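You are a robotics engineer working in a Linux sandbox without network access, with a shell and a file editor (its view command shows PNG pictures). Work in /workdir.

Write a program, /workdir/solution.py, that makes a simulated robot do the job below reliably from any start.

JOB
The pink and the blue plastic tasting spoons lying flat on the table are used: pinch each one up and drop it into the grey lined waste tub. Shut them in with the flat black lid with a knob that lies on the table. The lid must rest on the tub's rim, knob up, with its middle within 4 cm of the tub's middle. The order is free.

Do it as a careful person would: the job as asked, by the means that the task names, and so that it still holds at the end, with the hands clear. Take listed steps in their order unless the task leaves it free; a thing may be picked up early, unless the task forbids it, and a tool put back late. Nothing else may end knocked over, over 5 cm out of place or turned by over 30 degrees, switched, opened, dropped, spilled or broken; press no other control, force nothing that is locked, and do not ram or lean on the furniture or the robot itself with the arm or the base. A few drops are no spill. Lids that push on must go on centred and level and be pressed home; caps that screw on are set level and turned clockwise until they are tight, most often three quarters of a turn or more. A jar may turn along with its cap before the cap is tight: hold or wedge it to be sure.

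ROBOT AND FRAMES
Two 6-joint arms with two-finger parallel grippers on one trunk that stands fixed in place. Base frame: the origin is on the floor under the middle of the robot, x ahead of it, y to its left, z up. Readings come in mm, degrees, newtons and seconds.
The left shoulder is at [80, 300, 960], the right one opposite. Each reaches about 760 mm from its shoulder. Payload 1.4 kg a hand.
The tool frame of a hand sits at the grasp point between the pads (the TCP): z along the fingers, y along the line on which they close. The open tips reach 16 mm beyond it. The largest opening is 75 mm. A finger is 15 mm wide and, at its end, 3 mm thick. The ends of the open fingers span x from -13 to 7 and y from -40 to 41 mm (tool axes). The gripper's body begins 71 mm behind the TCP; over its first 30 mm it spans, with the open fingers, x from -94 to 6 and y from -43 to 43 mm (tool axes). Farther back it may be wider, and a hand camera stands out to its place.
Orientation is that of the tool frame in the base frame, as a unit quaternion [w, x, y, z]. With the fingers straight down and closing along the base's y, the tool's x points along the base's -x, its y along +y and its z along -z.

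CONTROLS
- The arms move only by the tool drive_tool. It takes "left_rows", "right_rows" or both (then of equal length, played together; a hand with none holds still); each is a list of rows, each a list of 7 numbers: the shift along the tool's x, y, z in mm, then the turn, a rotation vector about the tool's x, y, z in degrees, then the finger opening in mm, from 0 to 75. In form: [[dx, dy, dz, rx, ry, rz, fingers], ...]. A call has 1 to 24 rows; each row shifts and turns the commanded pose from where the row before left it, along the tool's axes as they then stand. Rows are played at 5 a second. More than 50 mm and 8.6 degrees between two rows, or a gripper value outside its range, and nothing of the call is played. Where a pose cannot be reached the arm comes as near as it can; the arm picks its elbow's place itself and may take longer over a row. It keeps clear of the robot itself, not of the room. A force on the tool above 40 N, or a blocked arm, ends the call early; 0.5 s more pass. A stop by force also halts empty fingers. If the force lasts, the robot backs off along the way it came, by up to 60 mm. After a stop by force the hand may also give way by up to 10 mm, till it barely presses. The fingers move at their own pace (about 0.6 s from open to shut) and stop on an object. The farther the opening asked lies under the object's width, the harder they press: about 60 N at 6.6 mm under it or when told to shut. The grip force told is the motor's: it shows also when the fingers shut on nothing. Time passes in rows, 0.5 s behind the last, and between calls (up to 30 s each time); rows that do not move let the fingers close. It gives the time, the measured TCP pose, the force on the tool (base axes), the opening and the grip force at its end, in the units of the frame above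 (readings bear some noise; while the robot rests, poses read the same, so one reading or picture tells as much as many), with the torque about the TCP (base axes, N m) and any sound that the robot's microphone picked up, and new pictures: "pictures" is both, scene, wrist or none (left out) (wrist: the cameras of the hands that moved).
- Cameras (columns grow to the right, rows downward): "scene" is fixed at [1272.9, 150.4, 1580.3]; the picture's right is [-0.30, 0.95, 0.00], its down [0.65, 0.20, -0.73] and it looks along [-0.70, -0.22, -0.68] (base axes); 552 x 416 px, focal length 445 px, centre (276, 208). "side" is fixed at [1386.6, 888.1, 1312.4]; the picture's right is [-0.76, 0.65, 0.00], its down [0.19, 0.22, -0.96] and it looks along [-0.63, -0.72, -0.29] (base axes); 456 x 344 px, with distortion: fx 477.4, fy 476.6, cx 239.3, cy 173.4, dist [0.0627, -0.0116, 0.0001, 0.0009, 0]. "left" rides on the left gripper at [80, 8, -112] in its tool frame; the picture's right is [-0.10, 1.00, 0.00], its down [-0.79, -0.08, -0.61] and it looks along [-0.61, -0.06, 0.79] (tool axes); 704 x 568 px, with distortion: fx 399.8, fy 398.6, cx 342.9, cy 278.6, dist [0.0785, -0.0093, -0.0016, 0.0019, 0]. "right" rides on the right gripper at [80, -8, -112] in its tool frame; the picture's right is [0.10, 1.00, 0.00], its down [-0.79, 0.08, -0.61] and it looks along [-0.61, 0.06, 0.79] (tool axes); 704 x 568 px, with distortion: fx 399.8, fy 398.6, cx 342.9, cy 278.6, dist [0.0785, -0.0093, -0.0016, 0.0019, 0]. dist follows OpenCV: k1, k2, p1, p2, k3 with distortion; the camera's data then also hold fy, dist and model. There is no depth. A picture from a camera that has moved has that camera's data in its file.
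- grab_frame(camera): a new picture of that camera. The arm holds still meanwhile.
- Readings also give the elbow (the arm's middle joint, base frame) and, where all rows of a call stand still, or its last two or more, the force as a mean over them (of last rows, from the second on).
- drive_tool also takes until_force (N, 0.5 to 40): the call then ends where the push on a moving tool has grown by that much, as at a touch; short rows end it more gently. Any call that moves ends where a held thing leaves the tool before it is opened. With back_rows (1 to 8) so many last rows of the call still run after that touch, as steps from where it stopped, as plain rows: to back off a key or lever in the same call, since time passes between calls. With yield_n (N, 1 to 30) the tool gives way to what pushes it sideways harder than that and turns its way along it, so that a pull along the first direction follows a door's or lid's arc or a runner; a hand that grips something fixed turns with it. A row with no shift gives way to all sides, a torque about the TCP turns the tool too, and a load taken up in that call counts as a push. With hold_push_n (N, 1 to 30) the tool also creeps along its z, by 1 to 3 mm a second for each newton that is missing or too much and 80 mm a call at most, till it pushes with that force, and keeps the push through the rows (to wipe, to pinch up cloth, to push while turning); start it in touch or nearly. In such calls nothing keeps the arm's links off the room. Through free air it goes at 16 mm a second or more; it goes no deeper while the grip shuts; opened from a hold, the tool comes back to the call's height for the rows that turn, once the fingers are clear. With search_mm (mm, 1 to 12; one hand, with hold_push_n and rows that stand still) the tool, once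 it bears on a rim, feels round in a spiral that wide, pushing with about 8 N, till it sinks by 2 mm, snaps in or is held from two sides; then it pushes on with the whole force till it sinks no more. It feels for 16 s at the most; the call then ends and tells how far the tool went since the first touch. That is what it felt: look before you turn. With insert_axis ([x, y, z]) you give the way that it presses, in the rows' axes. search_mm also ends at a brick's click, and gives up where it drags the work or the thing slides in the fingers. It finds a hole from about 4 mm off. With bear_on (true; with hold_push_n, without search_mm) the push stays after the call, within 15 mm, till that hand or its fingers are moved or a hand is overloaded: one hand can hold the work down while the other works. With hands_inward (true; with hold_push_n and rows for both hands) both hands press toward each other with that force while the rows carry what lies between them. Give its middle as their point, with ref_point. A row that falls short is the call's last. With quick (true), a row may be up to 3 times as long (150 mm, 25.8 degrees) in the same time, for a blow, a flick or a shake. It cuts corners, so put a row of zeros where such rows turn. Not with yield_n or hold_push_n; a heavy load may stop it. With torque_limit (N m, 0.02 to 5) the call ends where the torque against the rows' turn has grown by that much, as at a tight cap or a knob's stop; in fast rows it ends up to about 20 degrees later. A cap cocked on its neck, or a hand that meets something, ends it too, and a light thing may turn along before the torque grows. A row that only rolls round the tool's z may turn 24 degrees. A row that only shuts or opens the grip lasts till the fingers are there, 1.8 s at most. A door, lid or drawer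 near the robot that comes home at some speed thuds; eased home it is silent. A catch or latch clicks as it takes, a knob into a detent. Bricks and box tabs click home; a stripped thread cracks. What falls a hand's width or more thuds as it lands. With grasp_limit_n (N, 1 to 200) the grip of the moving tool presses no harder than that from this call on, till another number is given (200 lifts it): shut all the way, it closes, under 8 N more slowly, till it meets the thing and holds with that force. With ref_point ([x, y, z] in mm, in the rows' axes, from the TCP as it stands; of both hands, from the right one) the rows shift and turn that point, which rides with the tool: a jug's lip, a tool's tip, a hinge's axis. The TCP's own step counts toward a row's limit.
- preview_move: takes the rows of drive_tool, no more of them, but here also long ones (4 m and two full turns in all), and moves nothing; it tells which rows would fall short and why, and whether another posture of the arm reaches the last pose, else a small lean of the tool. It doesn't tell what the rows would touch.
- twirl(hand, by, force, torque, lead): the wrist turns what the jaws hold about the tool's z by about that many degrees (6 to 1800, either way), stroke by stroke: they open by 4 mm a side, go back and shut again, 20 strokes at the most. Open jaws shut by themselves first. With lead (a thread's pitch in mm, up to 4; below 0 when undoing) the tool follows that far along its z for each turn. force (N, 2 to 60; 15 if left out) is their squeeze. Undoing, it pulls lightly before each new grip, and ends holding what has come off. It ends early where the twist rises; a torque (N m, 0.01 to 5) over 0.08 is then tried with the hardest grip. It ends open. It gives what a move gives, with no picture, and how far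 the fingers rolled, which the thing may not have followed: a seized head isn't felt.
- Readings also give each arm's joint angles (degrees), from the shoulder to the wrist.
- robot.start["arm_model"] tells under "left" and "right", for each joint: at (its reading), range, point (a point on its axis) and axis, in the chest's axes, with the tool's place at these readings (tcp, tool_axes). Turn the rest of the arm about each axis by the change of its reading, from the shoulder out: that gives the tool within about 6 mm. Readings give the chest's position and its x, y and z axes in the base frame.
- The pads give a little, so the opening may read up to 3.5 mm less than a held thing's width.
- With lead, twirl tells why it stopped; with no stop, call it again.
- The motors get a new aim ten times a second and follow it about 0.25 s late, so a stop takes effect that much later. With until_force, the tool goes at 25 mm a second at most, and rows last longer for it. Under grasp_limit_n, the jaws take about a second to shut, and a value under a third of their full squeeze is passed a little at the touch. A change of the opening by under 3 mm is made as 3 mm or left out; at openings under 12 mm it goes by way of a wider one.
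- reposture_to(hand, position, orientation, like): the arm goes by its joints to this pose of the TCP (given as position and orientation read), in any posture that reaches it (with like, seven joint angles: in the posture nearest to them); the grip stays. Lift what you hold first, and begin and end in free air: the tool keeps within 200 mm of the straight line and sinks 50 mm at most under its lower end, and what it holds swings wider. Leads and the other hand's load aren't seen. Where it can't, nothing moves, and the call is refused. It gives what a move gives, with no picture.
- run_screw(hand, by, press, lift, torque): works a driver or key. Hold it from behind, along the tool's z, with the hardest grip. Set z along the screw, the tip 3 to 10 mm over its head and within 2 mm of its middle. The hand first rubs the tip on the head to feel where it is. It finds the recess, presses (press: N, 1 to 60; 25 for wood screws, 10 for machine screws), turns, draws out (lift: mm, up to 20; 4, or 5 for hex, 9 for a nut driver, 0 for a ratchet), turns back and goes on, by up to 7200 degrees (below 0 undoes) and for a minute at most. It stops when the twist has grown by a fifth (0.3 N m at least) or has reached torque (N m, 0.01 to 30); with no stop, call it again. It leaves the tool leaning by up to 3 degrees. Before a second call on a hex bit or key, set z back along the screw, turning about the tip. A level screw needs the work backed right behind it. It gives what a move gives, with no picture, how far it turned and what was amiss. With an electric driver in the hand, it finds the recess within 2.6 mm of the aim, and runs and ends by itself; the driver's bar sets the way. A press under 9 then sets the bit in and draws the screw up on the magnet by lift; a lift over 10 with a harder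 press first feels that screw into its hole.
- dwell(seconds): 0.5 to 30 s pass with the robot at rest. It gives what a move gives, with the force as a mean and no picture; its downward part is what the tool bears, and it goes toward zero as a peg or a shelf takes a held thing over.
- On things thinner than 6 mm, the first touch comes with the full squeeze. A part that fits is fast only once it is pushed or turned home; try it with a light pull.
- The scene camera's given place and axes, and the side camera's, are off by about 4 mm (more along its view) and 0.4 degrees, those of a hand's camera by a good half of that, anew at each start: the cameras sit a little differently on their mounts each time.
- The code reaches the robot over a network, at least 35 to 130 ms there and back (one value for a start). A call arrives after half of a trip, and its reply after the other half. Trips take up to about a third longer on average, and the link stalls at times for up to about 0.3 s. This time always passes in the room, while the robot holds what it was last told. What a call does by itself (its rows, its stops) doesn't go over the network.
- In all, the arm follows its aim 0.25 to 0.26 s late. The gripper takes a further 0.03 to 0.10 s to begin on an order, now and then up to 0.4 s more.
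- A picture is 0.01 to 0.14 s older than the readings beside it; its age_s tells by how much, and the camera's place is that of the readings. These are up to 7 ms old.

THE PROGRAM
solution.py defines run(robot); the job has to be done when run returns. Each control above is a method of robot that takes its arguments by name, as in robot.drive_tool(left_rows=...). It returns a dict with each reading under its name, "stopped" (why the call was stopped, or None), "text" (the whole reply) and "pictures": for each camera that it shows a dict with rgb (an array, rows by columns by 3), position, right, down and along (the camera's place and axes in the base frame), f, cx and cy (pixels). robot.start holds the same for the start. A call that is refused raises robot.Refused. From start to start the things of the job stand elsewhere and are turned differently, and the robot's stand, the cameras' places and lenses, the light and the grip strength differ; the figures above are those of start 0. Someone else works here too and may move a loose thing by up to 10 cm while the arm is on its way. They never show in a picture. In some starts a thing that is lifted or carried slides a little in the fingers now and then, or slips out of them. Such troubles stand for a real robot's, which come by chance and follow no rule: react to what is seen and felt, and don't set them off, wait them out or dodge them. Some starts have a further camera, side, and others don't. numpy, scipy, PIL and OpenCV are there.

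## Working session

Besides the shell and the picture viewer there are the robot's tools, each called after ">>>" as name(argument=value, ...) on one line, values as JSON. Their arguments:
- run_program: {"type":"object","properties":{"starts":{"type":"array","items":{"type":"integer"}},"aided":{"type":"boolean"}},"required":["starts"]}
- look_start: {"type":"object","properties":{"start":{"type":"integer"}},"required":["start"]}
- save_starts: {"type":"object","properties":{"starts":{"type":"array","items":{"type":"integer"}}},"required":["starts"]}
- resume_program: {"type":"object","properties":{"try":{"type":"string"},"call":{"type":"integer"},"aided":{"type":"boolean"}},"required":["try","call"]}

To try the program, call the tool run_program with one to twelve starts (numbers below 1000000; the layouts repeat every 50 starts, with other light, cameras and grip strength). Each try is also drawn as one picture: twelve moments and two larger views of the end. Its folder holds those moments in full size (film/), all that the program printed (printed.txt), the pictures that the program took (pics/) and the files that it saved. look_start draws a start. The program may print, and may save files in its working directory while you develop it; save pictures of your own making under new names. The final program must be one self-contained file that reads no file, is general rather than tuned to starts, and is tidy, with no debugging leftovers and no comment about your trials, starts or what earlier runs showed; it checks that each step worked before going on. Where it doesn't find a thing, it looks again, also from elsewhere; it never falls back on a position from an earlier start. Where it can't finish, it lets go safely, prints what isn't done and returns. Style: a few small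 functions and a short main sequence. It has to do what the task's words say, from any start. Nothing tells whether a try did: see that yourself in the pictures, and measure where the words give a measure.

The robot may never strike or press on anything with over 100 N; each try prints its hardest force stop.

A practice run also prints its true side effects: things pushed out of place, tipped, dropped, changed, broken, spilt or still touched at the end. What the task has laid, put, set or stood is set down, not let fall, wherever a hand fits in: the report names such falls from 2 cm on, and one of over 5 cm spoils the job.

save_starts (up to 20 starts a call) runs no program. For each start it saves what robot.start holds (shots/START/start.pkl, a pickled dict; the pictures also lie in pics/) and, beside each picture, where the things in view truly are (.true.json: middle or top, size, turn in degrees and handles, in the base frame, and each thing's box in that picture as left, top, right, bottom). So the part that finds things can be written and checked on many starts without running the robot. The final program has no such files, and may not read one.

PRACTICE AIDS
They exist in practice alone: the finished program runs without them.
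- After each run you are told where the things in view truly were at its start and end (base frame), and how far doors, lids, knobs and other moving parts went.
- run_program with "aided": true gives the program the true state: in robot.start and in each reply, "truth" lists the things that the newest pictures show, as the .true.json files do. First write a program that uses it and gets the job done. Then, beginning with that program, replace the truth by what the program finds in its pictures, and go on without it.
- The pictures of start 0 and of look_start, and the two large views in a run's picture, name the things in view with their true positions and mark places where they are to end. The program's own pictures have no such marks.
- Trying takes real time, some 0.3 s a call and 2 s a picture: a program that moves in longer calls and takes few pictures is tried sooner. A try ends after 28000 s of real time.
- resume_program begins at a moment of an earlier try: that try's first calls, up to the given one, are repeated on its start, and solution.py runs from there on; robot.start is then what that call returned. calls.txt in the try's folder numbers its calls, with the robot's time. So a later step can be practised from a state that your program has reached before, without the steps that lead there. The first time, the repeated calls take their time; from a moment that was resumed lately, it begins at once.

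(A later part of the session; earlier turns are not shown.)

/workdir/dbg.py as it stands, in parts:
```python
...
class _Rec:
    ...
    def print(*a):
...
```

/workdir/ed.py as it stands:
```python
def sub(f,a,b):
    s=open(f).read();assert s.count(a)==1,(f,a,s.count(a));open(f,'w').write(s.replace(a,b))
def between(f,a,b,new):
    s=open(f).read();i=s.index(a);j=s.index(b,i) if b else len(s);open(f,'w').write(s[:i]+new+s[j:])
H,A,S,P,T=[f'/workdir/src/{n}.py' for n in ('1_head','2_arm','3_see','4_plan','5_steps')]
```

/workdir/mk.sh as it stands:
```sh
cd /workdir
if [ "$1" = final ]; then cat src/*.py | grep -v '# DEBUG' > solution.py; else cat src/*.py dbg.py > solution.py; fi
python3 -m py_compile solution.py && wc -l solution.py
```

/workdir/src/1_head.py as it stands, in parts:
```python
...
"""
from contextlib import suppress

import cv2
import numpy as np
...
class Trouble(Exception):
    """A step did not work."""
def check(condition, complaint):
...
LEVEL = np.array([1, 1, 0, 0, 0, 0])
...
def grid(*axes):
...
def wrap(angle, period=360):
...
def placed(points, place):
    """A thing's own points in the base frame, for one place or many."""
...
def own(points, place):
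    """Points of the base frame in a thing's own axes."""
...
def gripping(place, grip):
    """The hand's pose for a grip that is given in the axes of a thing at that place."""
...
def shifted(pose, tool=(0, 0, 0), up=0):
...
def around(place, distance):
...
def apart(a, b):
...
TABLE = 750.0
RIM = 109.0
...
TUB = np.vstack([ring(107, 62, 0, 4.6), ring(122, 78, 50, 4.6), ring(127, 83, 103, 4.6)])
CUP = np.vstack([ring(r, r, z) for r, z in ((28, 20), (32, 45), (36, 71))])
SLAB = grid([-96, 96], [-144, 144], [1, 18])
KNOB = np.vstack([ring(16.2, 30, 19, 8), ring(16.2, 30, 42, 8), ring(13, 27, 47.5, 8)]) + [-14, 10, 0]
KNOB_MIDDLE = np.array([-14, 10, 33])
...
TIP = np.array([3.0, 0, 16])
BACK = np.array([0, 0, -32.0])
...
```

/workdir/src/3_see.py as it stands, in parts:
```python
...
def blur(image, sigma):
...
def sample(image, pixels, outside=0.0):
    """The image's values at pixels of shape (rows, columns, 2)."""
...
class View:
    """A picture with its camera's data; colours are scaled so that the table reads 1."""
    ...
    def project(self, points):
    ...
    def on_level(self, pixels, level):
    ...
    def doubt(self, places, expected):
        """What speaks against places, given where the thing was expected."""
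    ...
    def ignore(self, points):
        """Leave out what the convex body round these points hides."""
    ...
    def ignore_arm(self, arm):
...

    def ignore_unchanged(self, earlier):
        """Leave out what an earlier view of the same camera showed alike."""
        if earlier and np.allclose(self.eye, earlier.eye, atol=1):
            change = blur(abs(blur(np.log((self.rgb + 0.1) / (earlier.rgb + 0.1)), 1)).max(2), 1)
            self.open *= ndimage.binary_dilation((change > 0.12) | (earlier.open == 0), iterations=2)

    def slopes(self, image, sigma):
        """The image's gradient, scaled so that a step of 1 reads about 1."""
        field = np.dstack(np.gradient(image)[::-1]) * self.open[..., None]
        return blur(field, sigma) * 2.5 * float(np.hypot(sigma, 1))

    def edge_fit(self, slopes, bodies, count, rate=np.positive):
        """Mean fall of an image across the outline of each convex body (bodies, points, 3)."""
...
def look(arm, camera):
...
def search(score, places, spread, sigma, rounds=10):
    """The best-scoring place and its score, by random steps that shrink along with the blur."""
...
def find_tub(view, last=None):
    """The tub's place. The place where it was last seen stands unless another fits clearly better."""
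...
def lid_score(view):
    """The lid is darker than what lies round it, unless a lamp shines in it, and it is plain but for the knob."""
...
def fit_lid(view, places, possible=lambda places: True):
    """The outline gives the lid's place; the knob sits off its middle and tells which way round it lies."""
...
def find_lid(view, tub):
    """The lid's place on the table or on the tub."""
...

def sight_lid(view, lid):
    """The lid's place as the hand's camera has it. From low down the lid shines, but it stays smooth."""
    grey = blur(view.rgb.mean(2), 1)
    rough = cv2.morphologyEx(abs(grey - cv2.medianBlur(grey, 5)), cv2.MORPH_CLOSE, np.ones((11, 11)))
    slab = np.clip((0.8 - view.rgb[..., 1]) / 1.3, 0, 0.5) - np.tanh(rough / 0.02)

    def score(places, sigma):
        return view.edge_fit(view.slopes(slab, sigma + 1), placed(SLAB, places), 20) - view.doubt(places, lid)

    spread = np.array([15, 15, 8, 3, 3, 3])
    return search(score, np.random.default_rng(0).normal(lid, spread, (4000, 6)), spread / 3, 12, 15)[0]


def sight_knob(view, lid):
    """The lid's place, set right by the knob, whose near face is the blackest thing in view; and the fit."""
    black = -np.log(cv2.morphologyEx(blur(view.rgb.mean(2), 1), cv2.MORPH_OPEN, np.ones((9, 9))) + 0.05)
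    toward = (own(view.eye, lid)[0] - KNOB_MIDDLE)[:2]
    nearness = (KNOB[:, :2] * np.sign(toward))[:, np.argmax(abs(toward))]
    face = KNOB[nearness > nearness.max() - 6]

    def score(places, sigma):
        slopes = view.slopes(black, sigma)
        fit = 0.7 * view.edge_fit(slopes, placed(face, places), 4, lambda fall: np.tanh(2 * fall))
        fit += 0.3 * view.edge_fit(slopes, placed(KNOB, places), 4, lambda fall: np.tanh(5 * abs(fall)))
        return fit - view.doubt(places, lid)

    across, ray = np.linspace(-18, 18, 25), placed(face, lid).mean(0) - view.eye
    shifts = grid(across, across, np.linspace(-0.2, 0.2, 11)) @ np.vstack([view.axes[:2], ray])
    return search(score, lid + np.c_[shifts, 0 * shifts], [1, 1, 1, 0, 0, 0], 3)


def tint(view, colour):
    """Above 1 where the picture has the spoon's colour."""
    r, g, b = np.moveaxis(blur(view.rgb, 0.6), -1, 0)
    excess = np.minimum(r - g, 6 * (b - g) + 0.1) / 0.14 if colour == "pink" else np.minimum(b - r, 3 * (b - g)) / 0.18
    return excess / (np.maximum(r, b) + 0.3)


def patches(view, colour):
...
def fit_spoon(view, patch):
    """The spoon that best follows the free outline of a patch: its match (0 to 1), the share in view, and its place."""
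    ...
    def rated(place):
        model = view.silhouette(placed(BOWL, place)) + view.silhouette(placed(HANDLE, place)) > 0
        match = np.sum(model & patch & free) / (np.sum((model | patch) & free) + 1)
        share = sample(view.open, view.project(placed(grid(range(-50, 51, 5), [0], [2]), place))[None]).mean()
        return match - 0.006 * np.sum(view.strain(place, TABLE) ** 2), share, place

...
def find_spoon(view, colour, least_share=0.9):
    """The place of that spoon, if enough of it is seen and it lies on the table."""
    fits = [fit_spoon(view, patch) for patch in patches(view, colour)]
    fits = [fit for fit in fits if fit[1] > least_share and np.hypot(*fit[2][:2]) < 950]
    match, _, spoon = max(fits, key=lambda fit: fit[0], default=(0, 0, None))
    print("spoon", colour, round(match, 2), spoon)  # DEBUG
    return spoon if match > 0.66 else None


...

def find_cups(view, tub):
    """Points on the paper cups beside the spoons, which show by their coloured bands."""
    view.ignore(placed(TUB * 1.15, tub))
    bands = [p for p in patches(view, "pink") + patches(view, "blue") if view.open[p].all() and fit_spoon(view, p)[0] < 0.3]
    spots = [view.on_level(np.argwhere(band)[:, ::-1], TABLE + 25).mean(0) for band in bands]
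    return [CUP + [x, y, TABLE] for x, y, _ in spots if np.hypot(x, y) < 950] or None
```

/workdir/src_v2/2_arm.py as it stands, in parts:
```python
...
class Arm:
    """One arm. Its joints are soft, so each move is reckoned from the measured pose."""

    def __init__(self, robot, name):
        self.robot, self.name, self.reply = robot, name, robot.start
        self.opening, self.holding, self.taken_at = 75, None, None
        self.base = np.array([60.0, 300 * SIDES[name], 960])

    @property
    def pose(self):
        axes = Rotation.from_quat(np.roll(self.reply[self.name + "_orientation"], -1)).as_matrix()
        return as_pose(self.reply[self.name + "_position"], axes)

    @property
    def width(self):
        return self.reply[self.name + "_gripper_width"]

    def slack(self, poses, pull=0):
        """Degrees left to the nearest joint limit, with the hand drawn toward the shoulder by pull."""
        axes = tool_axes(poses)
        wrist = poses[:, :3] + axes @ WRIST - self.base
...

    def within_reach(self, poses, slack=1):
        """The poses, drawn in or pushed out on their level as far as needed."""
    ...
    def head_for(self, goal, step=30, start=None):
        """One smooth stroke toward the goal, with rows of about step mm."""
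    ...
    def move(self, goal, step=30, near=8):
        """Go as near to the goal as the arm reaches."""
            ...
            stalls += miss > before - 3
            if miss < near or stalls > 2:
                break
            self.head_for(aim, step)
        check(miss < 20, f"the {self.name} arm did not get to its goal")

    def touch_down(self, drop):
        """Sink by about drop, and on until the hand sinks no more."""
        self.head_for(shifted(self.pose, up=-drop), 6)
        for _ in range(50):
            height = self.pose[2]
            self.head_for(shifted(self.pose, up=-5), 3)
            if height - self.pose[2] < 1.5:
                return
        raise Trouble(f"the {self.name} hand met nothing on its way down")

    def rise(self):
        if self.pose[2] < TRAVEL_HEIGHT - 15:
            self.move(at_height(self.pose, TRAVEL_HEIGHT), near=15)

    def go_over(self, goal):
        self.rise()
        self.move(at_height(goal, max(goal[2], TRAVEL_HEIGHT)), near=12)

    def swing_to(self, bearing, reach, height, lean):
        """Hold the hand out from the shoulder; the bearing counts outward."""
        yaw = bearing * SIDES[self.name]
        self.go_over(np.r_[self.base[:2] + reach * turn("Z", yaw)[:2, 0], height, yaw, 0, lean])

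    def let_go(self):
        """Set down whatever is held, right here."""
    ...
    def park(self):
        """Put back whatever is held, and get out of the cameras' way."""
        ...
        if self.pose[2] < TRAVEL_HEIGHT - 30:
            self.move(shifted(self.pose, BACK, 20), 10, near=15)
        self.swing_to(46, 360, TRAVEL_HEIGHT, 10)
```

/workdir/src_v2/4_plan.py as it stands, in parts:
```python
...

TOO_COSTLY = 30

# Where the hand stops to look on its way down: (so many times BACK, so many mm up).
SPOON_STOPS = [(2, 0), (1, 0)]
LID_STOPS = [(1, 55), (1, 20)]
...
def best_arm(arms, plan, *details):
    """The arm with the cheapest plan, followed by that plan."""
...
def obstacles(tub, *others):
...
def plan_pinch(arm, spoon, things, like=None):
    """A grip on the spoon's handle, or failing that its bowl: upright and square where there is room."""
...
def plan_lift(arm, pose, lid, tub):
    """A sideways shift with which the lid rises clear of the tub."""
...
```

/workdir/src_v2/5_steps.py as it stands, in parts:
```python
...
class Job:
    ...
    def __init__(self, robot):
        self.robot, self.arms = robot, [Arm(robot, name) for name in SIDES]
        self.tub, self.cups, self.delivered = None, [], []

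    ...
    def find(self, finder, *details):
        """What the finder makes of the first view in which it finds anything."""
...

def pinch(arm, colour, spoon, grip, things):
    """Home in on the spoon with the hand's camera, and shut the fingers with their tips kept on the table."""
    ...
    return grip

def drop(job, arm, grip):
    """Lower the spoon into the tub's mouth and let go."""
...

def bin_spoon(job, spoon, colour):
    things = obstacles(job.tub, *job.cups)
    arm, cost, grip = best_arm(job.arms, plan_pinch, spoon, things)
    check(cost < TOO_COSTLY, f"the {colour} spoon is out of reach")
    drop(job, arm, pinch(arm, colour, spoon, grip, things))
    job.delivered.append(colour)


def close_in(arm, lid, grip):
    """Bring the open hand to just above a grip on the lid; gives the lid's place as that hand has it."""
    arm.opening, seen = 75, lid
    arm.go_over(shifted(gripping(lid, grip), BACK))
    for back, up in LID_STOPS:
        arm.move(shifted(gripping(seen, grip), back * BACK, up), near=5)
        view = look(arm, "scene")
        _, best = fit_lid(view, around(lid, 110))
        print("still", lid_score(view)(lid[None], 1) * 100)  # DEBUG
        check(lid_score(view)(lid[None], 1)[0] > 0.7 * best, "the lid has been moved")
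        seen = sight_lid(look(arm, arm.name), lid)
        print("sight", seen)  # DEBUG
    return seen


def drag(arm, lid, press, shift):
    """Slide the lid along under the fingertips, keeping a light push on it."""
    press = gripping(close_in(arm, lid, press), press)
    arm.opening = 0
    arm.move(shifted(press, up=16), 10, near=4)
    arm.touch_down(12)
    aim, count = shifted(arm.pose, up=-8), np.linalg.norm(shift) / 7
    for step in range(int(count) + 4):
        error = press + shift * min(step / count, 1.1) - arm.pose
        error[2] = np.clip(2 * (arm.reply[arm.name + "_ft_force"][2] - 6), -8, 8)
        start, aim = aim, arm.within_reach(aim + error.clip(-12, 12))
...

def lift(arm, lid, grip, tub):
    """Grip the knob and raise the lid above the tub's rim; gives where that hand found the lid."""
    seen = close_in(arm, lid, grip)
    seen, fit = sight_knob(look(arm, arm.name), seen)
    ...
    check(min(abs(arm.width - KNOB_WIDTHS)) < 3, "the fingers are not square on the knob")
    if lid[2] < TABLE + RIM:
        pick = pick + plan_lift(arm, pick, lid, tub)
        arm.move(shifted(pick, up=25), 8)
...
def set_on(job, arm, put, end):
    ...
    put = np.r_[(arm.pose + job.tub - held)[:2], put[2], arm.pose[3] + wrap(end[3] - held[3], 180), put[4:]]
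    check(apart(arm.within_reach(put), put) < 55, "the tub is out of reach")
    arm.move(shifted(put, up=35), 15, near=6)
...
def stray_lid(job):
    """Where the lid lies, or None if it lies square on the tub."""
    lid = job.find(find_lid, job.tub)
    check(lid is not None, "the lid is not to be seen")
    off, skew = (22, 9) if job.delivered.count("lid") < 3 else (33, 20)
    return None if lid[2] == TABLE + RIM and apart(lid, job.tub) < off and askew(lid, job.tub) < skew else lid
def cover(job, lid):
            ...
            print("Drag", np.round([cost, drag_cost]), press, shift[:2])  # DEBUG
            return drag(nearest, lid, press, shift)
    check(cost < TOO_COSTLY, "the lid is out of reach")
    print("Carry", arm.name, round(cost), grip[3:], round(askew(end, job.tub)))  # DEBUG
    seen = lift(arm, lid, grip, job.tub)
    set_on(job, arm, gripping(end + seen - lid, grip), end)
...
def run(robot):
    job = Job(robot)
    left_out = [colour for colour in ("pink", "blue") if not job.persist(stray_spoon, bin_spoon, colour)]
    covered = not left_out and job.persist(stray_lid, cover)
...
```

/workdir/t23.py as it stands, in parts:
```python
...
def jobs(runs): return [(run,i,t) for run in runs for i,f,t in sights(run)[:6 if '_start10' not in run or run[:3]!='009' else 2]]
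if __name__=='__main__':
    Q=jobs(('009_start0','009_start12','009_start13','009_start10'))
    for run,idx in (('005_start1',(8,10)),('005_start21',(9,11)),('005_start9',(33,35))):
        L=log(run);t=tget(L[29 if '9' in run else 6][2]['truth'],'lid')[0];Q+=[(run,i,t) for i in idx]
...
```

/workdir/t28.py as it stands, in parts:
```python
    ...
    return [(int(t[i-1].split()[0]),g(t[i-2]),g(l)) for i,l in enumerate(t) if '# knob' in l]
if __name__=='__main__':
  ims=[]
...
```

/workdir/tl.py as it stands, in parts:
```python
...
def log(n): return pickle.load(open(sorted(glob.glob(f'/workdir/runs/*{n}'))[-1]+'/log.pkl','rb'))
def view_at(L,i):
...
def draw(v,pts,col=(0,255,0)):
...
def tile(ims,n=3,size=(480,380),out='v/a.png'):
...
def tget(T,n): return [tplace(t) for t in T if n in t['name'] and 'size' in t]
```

```bash
cd /workdir && cat > e3.py <<'EOF'
from ed import *
sub(H,'from contextlib import suppress\n','from contextlib import suppress\nfrom copy import copy\n')
sub(H,'\nSIDES = ','MIDLINE = grid(range(-50, 51, 5), [0], [2])\n\nSIDES = ')
sub(S,'placed(grid(range(-50, 51, 5), [0], [2]), place)','placed(MIDLINE, place)')
sub(S,'match > 0.66','match > 0.73')
between(S,'    def ignore_unchanged','    def slopes','''    def changes(self, earlier):
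        """This view without what an earlier one of the same camera showed alike."""
        view = copy(self)
        if earlier and np.allclose(self.eye, earlier.eye, atol=1):
            change = blur(abs(blur(np.log((self.rgb + 0.1) / (earlier.rgb + 0.1)), 1)).max(2), 1)
            view.open = self.open * ndimage.binary_dilation((change > 0.12) | (earlier.open == 0), iterations=2)
        return view

''')
between(S,'def find_cups',None,'''def find_cups(view, tub):
    """The places of the paper cups, which show by their coloured bands."""
    view.ignore(placed(TUB * 1.15, tub))
    found = [patch for colour in COLOURS for patch in patches(view, colour) if view.open[patch].all()]
    bands = [patch for patch in found if np.prod(fit_spoon(view, patch)[:2]) < 0.5]
    spots = [view.on_level(np.argwhere(band)[:, ::-1], TABLE + 25).mean(0) for band in bands]
    return [np.array([x, y, TABLE, 0, 0, 0]) for x, y, _ in spots if np.hypot(x, y) < 950] or None


''')
sub(H,'\nSIDES = ','COLOURS = ("pink", "blue")\n\nSIDES = ')
sub(T,'for colour in ("pink", "blue")','for colour in COLOURS')
# arm
sub(A,'''    def slack(self''','''    @property
    def push(self):
        return self.reply[self.name + "_ft_force"][2]

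    def slack(self''')
sub(A,'''            if miss < near or stalls > 2:
                break
''','''            landed = self.push > 6 and self.pose[2] > aim[2]
            if miss < (20 if landed else near) or stalls > 2:
                break
''')
between(A,'    def touch_down','    def rise','''    def touch_down(self, drop):
        """Sink by about drop, and on until the hand bears on something and sinks no more."""
        self.head_for(shifted(self.pose, up=-drop), 6)
        stalls = 0
        for _ in range(50):
            height = self.pose[2]
            self.head_for(shifted(self.pose, up=-5), 3)
            stalls = stalls + 1 if height - self.pose[2] < 1.5 else 0
            if stalls and self.push > 8 - 1.5 * stalls:
                return
        raise Trouble(f"the {self.name} hand met nothing on its way down")

    def lift_off(self):
        """Take off the push, straight upward, until the hand begins to rise."""
        height = self.pose[2]
        for _ in range(12):
            if self.pose[2] < height + 3:
                self.head_for(shifted(self.pose, up=7))

    def back_off(self):
        self.lift_off()
        self.move(shifted(self.pose, BACK, 20), 10, near=15)

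''')
sub(A,'''            self.move(shifted(self.pose, BACK, 20), 10, near=15)
        self.swing_to''','''            self.back_off()
        self.swing_to''')
between(T,'def pinch(','def drop(','''def home_in(arm, colour, spoon, grip, things):
    """Bring the open hand down toward the spoon; gives its place as that hand has it, and the grip to suit."""
    arm.opening, seen = 45, spoon
    arm.go_over(shifted(gripping(spoon, grip), 2 * BACK))
    for back, up in SPOON_STOPS:
        arm.move(shifted(gripping(seen, grip), back * BACK, up), near=5)
        seen = find_spoon(look(arm, arm.name), colour, 0.3)
        check(seen is not None, f"the {colour} spoon is not where it was seen")
        if apart(seen, spoon) > SAME_PLACE:
            break
        cost, grip = plan_pinch(arm, seen, cKDTree(things.data + (seen - spoon)[:3]), grip)
        check(cost < TOO_COSTLY, f"the {colour} spoon is out of reach")
    return seen, grip


def pinch(arm, colour, spoon, grip):
    """Shut the fingers on the spoon bit by bit, with their tips kept lightly on the table."""
    along, _, _, yaw, _, _ = shifted(grip, TIP)
    snug = 15 if along < 0 else 32
    arm.opening = snug + 15 + abs(wrap(yaw, 180)) / 2
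    arm.move(shifted(gripping(spoon, grip), up=16), 10, near=3)
    arm.touch_down(12)
    look(arm, arm.name)  # DEBUG
    for arm.opening in snug + np.array([9, 4, 0, -8.5]):
        arm.head_for(shifted(arm.pose, up=np.clip(arm.push - 5, -2.5, 3)))
    arm.grip(0, colour + " spoon")
    print("Pinch", colour, arm.name, shifted(grip, TIP)[[0, 3, 4, 5]], arm.width)  # DEBUG
    arm.back_off()


''')
between(T,'def bin_spoon(','def drag(','''def bin_spoon(job, spoon, colour):
    """Pinch the spoon up and drop it in; where the hand finds it elsewhere, plan anew from that."""
    for _ in range(3):
        cups = [placed(CUP, cup) for cup in job.cups if apart(placed(MIDLINE, spoon), cup).min() > 30]
        things = obstacles(job.tub, *cups)
        arm, cost, grip = best_arm(job.arms, plan_pinch, spoon, things)
        check(cost < TOO_COSTLY, f"the {colour} spoon is out of reach")
        planned_for, (spoon, grip) = spoon, home_in(arm, colour, spoon, grip, things)
        if apart(spoon, planned_for) <= SAME_PLACE:
            pinch(arm, colour, spoon, grip)
            drop(job, arm, grip)
            job.delivered.append(colour)
            return
        print("Elsewhere", (spoon - planned_for)[:4])  # DEBUG
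        arm.park()


def close_in(job, arm, lid, grip):
    """Bring the open hand to just above a grip on the lid; gives the lid's place as that hand has it."""
    arm.opening, seen = 75, lid
    arm.go_over(shifted(gripping(lid, grip), BACK))
    for back, up in LID_STOPS:
        arm.move(shifted(gripping(seen, grip), back * BACK, up), near=5)
        check(lid_stays(look(arm, "scene").changes(job.backdrop), lid), "the lid has been moved")
        seen = sight_lid(look(arm, arm.name), lid)
        print("sight", seen)  # DEBUG
    return seen


''')
sub(P,'TOO_COSTLY = 30\n','TOO_COSTLY = 30\nSAME_PLACE = 40\n')
sub(S,'def sight_lid(','''def lid_stays(view, lid):
    """False if another place nearby fits the lid clearly better."""
    best, score = fit_lid(view, around(lid, 110))
    print("still", lid_score(view)(lid[None], 1) * 100)  # DEBUG
    return apart(best, lid) < 25 or score < max(0.3, lid_score(view)(lid[None], 1)[0] + 0.15)


def sight_lid(''')
sub(T,'def drag(arm, lid','def drag(job, arm, lid')
sub(T,'close_in(arm, lid, press)','close_in(job, arm, lid, press)')
sub(T,'arm.reply[arm.name + "_ft_force"][2] - 6','arm.push - 6')
sub(T,'return drag(nearest','return drag(job, nearest')
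sub(T,'def lift(arm, lid, grip, tub)','def lift(job, arm, lid, grip)')
sub(T,'seen = close_in(arm, lid, grip)','seen = close_in(job, arm, lid, grip)')
sub(T,'''    if lid[2] < TABLE + RIM:
        pick = pick + plan_lift(arm, pick, lid, tub)''','''    arm.lift_off()
    if lid[2] < TABLE + RIM:
        pick = pick + plan_lift(arm, pick, lid, job.tub)''')
sub(T,'seen = lift(arm, lid, grip, job.tub)','seen = lift(job, arm, lid, grip)')
between(T,'''    view = look(arm, "scene")
    held, _''','    check(apart(arm.within_reach(put)','''    view, expected = look(arm, "scene"), end + (arm.pose - put) * [1, 1, 1, 1, 0, 0]
    held, _ = fit_lid(view.changes(job.backdrop), around(expected, 30))
    view.ignore(placed(SLAB, held))
    job.tub = find_tub(view, job.tub)
    print("held", wrap(expected - held, 180))  # DEBUG
    put = put + (job.tub - end) * LEVEL + np.clip(wrap(expected - held, 180) / 2, -15, 15)
''')
sub(T,'''    lid = job.find(find_lid, job.tub)
    check(lid is not None, "the lid is not to be seen")
''','''    lid = job.find(lambda view: find_lid(view.changes(job.backdrop), job.tub))
    check(lid is not None, "the lid is not to be seen")
    if job.backdrop is None:
        job.backdrop = View(job.robot, "scene")
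        job.backdrop.ignore(placed(SLAB * 1.1, lid))
''')
sub(T,'self.tub, self.cups, self.delivered = None, [], []','self.tub, self.backdrop, self.cups, self.delivered = None, None, [], []')
EOF
python3 e3.py && sh mk.sh && cat t28.py && cat > t39.py <<'EOF'
# knob fits over all logged runs
from tl import *
import tl,multiprocessing as mp
def cases():
    Q=[]
    for p in sorted(glob.glob('runs/*/trace.txt')):
        t=open(p).read().split('\n');run=p[5:-10];last=None
        for j,l in enumerate(t):
            if '# sight [' in l: last=np.array(l[l.index('[')+1:l.index(']')].split(),float)
            if '# knob [' in l and last is not None and run>='010': Q.append((run,int(t[j-1].split()[0]),last))
    return Q
def job(q):
    run,i,seen=q;L=log(run);v,a=view_at(L,i);v.ignore_arm(a)
    f,c=sight_knob(v,seen);v.im=(255*(v.im/255.)**.5).astype(np.uint8);raw=v.im.copy()
    draw(v,placed(KNOB,seen),(255,0,0));draw(v,placed(KNOB,f))
    px=v.project(placed([KNOB_MIDDLE],f))[0];im=cv2.getRectSubPix(v.im,(400,300),tuple(px));cv2.putText(im,f'{run[:3]}_{run[9:]}:{i} {c:.2f}',(3,22),0,.8,(0,0,255),2)
    return f'{run}:{i} {c:.2f} {v.axes@(f-seen)[:3]}',im
if __name__=='__main__':
    cv2.setNumThreads(1);Q=[q for q in cases() if len(sys.argv)<2 or any(q[0].startswith(a) for a in sys.argv[1:])]
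    R=mp.Pool(2).map(job,Q);print('\n'.join(r[0] for r in R));tile([r[1] for r in R],5,(300,225))
EOF
python3 t39.py
```

```text
942 solution.py
from tl import *
def rec(run):
    t=open(sorted(glob.glob(f'/workdir/runs/*{run}'))[-1]+'/trace.txt').read().split('\n');out=[]
    g=lambda l:np.array(l[l.index('[')+1:l.index(']')].split(),float)
    return [(int(t[i-1].split()[0]),g(t[i-2]),g(l)) for i,l in enumerate(t) if '# knob' in l]
if __name__=='__main__':
  ims=[]
  for run in sys.argv[1:]:
    L=log(run)
    for i,s,k in rec(run):
        v,a=view_at(L,i);v.im=(255*(v.im/255.)**.55).astype(np.uint8);draw(v,placed(SLAB,s));draw(v,placed(KNOB,s));draw(v,placed(KNOB,k),(0,0,255));ims.append(v.im[:330]);print(run,i,(k-s)[:3])
  tile(ims,3,(530,248))
010_start10:107 0.56 [ 2.3  0.6 -1.5]
010_start11:110 0.60 [-2.1  1.3 -4.3]
010_start11:141 0.59 [ -2.9   0.3 -10.1]
010_start14:112 0.64 [ 2.   3.8 -5.3]
010_start2:210 0.40 [-1.   1.3  6.7]
010_start3:95 0.47 [ 0.4  4.  -3.9]
010_start3:124 0.28 [-10.   -4.1  -2.6]
010_start6:94 0.48 [  2.2 -14.4  -2.6]
010_start6:135 0.48 [  0.8  -0.2 -11.2]
```

View /workdir/v/a.png

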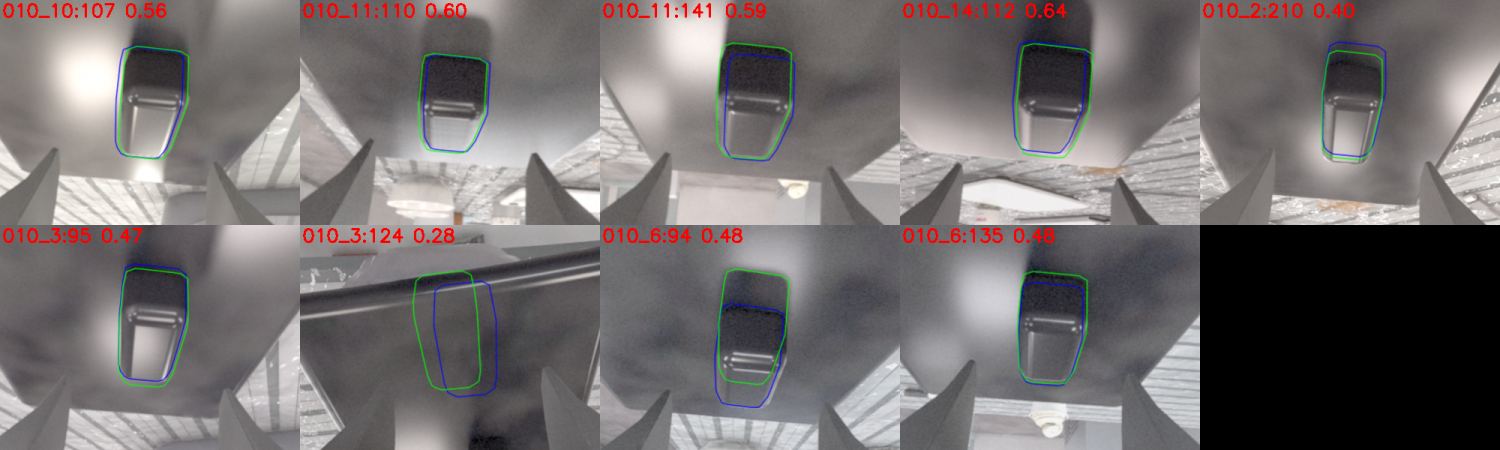

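```bash
cd /workdir && cat > e4.py <<'EOF'
from ed import *
sub(S,'''    face = KNOB[nearness > nearness.max() - 6]
''','''    face, top = KNOB[nearness > nearness.max() - 6], KNOB[64:]
''')
sub(S,'''        return fit - view.doubt(places, lid)

    across''','''        on_face, on_top = (sample(black, view.project(placed((part + part.mean(0)) / 2, places))).mean(1) for part in (face, top))
        return fit + 0.25 * np.tanh(2 * (on_face - on_top)) - view.doubt(places, lid)

    across''')
EOF
python3 e4.py; python3 t39.py; cat t23.py | head -20; cat > t40.py <<'EOF'
from t23 import jobs
from tl import *
import multiprocessing as mp
def job(q):
    run,i,t=q;L=log(run);v,a=view_at(L,i);v.ignore_arm(a);t=t.copy();t[2]=750 if t[2]<800 else 859
    seen=sight_lid(v,t+[8,-8,0,1,0,0]);f,c=sight_knob(v,seen);v.im=(255*(v.im/255.)**.5).astype(np.uint8)
    draw(v,placed(KNOB,seen),(255,0,0));draw(v,placed(KNOB,f))
    px=v.project(placed([KNOB_MIDDLE],f))[0];im=cv2.getRectSubPix(v.im,(300,300),tuple(px));cv2.putText(im,f'{run[:3]}_{run[9:]}:{i} {c:.2f}',(3,22),0,.8,(0,0,255),2)
    return im
if __name__=='__main__':
    Q=jobs(('009_start0','009_start12','009_start13','009_start10'))
    for run,idx in (('005_start1',(8,10)),('005_start21',(9,11)),('005_start9',(33,35))):
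        L=log(run);t=tget(L[29 if '9' in run else 6][2]['truth'],'lid')[0];Q+=[(run,i,t) for i in idx]
    cv2.setNumThreads(1);tile(mp.Pool(2).map(job,Q),8,(180,180))
EOF
python3 t40.py
```

```text
010_start10:107 0.81 [ 2.3  0.6 -1.6]
010_start11:110 0.85 [-2.1  1.4 -4.5]
010_start11:141 0.84 [ -2.9   0.3 -10.1]
010_start14:112 0.89 [ 2.   3.8 -5.3]
010_start2:210 0.65 [-1.   1.4  6.5]
010_start3:95 0.71 [ 0.4  4.  -4. ]
010_start3:124 0.35 [-15.2  -3.6  -2.4]
010_start6:94 0.71 [  2.2 -14.2  -2.8]
010_start6:135 0.70 [  0.8  -0.2 -11.2]
from t21 import *
import multiprocessing as mp
def sight2(view, lid, w=0.3,mode=0,k=2):
    grey = blur(view.rgb.mean(2), 1)
    rough = cv2.morphologyEx(abs(grey - cv2.medianBlur(grey, 5)), cv2.MORPH_CLOSE, np.ones((11, 11)))
    slab = darkness(view) / 2 - np.tanh(rough / 0.02)
    matt = cv2.morphologyEx(grey, cv2.MORPH_OPEN, np.ones((9, 9)))
    black = (blur(grey, 3).min()+0.03) / (matt+0.03)*1.5 if mode else -np.log(matt+0.05)
    K = np.vstack([ring(16.5, 30.5, 19, 8), ring(16.5, 30.5, 42, 8), ring(13, 27, 47.5, 8)])
    toward = (own(view.eye, lid)[0] - KNOB_MIDDLE)[:2]
    face = K[(np.sign(K[:,:2]) * (abs(K[:,:2])>[11,24]) * toward).max(1) > 0.4 * np.hypot(*toward)] + [-14,10,0]
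    K=K+[-14,10,0]
    def parts(places, sigma):
        slopes=view.slopes(black, sigma/k+.5)
        return (view.edge_fit(view.slopes(slab, sigma + 1), placed(SLAB, places), 20),
         (1-w)*view.edge_fit(slopes, placed(face, places), 8, lambda f: np.tanh(2*f)),
         w*view.edge_fit(slopes, placed(K, places), 8, lambda f: np.tanh(5*abs(f))),
         -0.008 * np.sum(view.strain(places, lid[2]) ** 2, 1),
         -0.008 * (np.sum((own(view.eye, places) - own(view.eye, lid))[:,0,:2] ** 2, 1) / 12**2 + ((places[:,3]-lid[3])/3.5)**2))
    score=lambda p,s:sum(parts(p,s))
```

View /workdir/v/a.png

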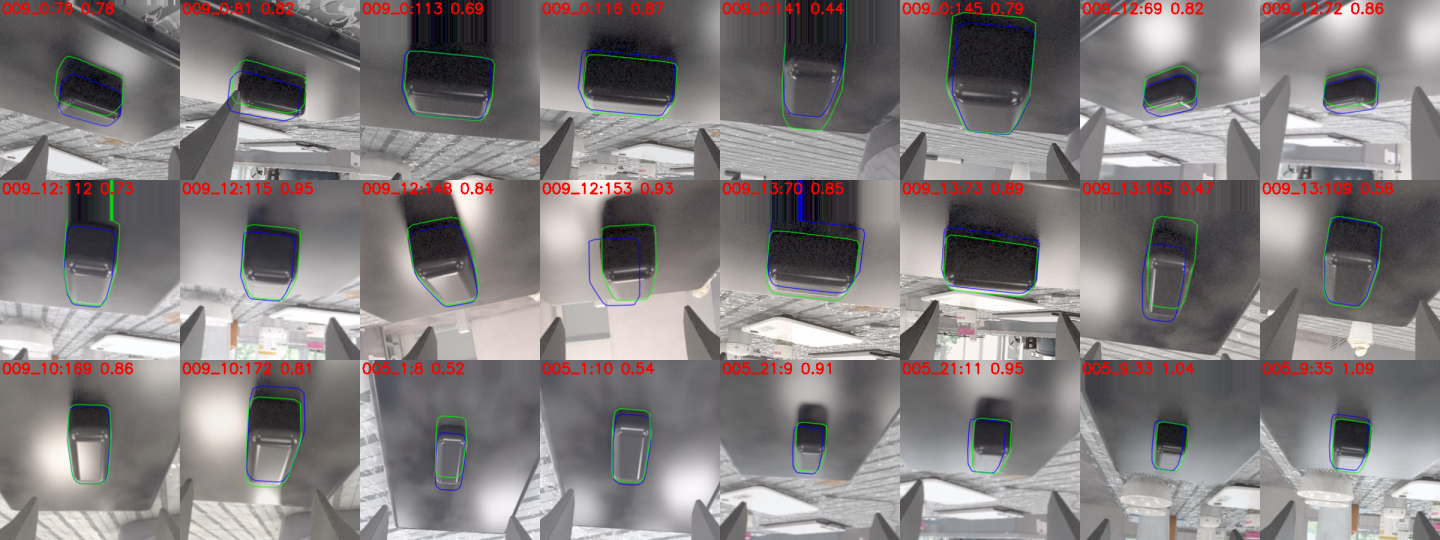

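```bash
cd /workdir && cat > e5.py <<'EOF'
from ed import *
sub(S,'''    face, top = KNOB[nearness > nearness.max() - 6], KNOB[64:]
''','''    face = KNOB[nearness > nearness.max() - 6]
    depth = np.tanh(2 * (black - black.max() + 0.7)).clip(0)
''')
between(S,'        on_face, on_top','    across, ray','''        fit += 0.5 * sample(depth, view.project(placed(0.7 * face + 0.3 * face.mean(0), places))).mean(1)
        return fit - view.doubt(places, lid)

''')
EOF
python3 e5.py; python3 t39.py; cp v/a.png v/b.png; python3 t40.py; python3 -c "
import cv2,numpy as np
a=cv2.imread('v/a.png');b=cv2.imread('v/b.png');b=cv2.resize(b,(1440,432));cv2.imwrite('v/a.png',np.vstack([a,b]))"
```

```text
010_start10:107 0.65 [ 2.3  0.5 -1.5]
010_start11:110 0.69 [-2.   1.4 -4.5]
010_start11:141 0.68 [ -2.9   0.3 -10.1]
010_start14:112 0.73 [ 2.   3.8 -5.2]
010_start2:210 0.62 [-1.   1.2  6.9]
010_start3:95 0.61 [ 0.7 -6.9  2.5]
010_start3:124 0.31 [-9.8 -4.1 -2.5]
010_start6:94 0.62 [  2.3 -15.2  -1.9]
010_start6:135 0.57 [  0.8  -0.1 -11.6]
```

View /workdir/v/a.png

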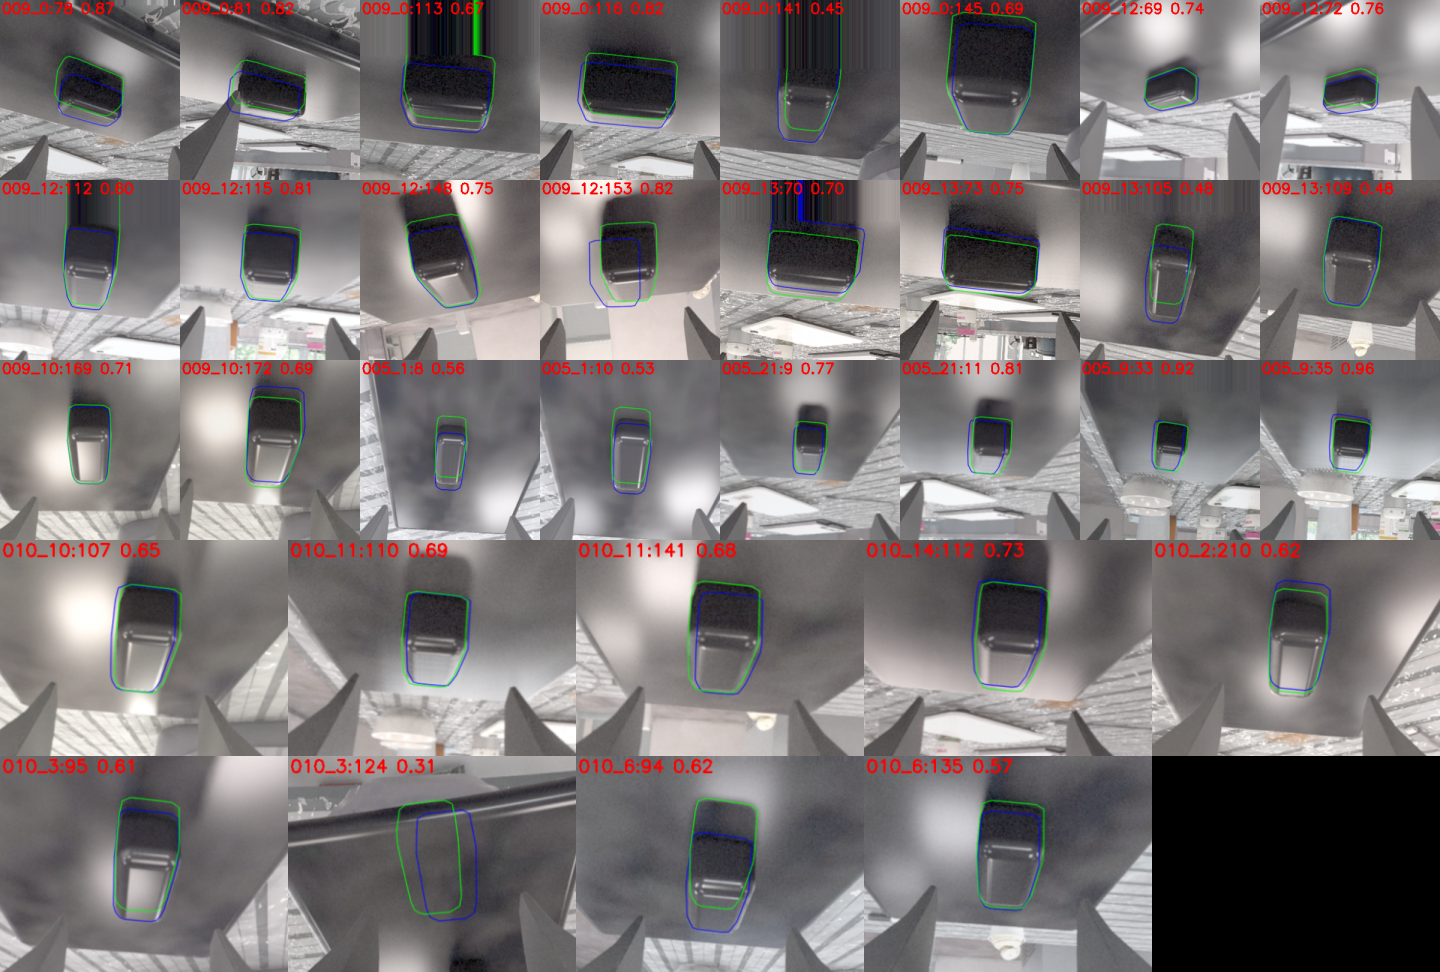

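```bash
cd /workdir && cat > e6.py <<'EOF'
from ed import *
between(S,'def sight_knob','def tint','''def sight_knob(view, lid):
    """The lid's place as set right by the knob, and the fit. The knob's near face is black; its top edge glints."""
    shade = np.log(blur(view.rgb.mean(2), 1) + 0.05)
    black = -cv2.morphologyEx(shade, cv2.MORPH_OPEN, np.ones((9, 9)))
    glint = np.tanh(blur((shade + black - 0.08).clip(0), 3) / 0.1)
    toward = (own(view.eye, lid)[0] - KNOB_MIDDLE)[:2]
    nearness = (KNOB[:, :2] * np.sign(toward))[:, np.argmax(abs(toward))]
    face = KNOB[nearness > nearness.max() - 6]
    edge = face[face[:, 2] > 45] - [0, 0, 1]

    def score(places, sigma):
        slopes = view.slopes(black, sigma)
        fit = 0.7 * view.edge_fit(slopes, placed(face, places), 4, lambda fall: np.tanh(2 * fall))
        fit += 0.3 * view.edge_fit(slopes, placed(KNOB, places), 4, lambda fall: np.tanh(5 * abs(fall)))
        return fit + 0.4 * sample(glint, view.project(placed(edge, places))).mean(1) - view.doubt(places, lid)

    across, ray = np.linspace(-18, 18, 25), placed(face, lid).mean(0) - view.eye
    shifts = grid(across, across, np.linspace(-0.2, 0.2, 11)) @ np.vstack([view.axes[:2], ray])
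    return search(score, lid + np.c_[shifts, 0 * shifts], [1, 1, 1, 0, 0, 0], 3)


''')
EOF
python3 e6.py; python3 t39.py; cp v/a.png v/b.png; python3 t40.py; python3 -c "
import cv2,numpy as np
a=cv2.imread('v/a.png');b=cv2.imread('v/b.png');b=cv2.resize(b,(1440,432));cv2.imwrite('v/a.png',np.vstack([a,b]))"
```

```text
010_start10:107 0.95 [ 2.4  0.3 -1.2]
010_start11:110 0.84 [-3.6 -1.6  2.9]
010_start11:141 0.75 [ -2.5  -2.  -12.5]
010_start14:112 0.89 [ 2.   3.1 -4.8]
010_start2:210 0.57 [-1.   5.1  7.3]
010_start3:95 0.82 [ 0.5  3.3 -3. ]
010_start3:124 0.58 [ 30.8 -17.3  -2.8]
010_start6:94 0.73 [  1.2   2.7 -10.1]
010_start6:135 0.75 [  0.7  -2.8 -10.4]
```

View /workdir/v/a.png

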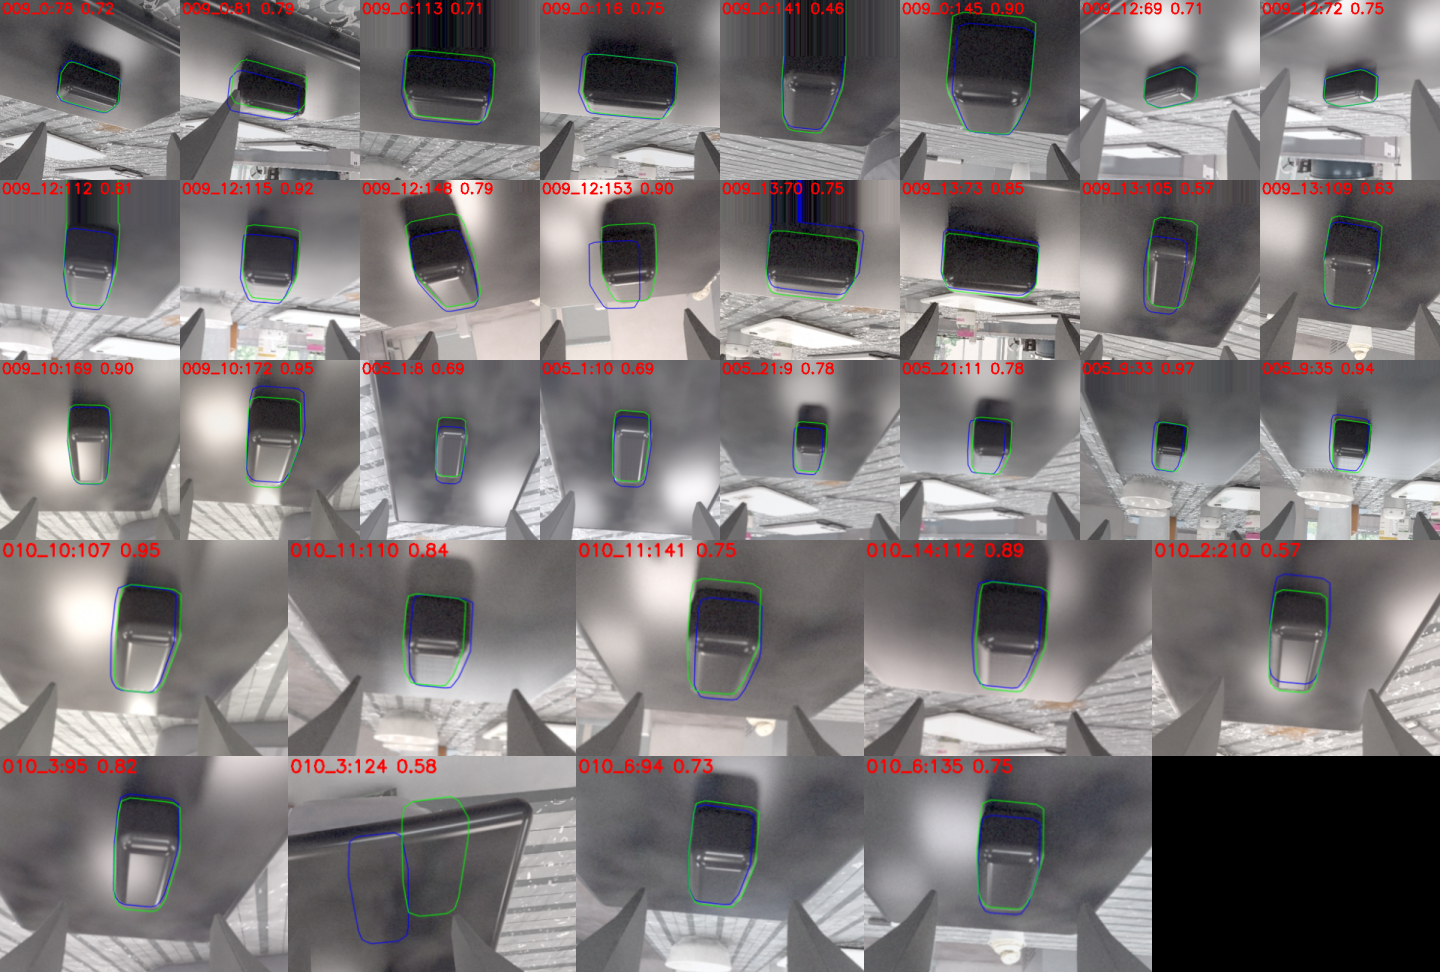

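```bash
cd /workdir && cat > e7.py <<'EOF'
from ed import *
between(T,'    seen = close_in(job, arm, lid, grip)','    pick = gripping','''    outline = close_in(job, arm, lid, grip)
    seen, fit = sight_knob(look(arm, arm.name), outline)
    print("knob", seen, round(fit, 2))  # DEBUG
    check(fit > 0.42 and apart(seen, outline) < 28, "the knob is not where it was seen")
''')
EOF
python3 e7.py; sh mk.sh; python3 -m pyflakes solution.py 2>/dev/null | head
```

```text
945 solution.py
```

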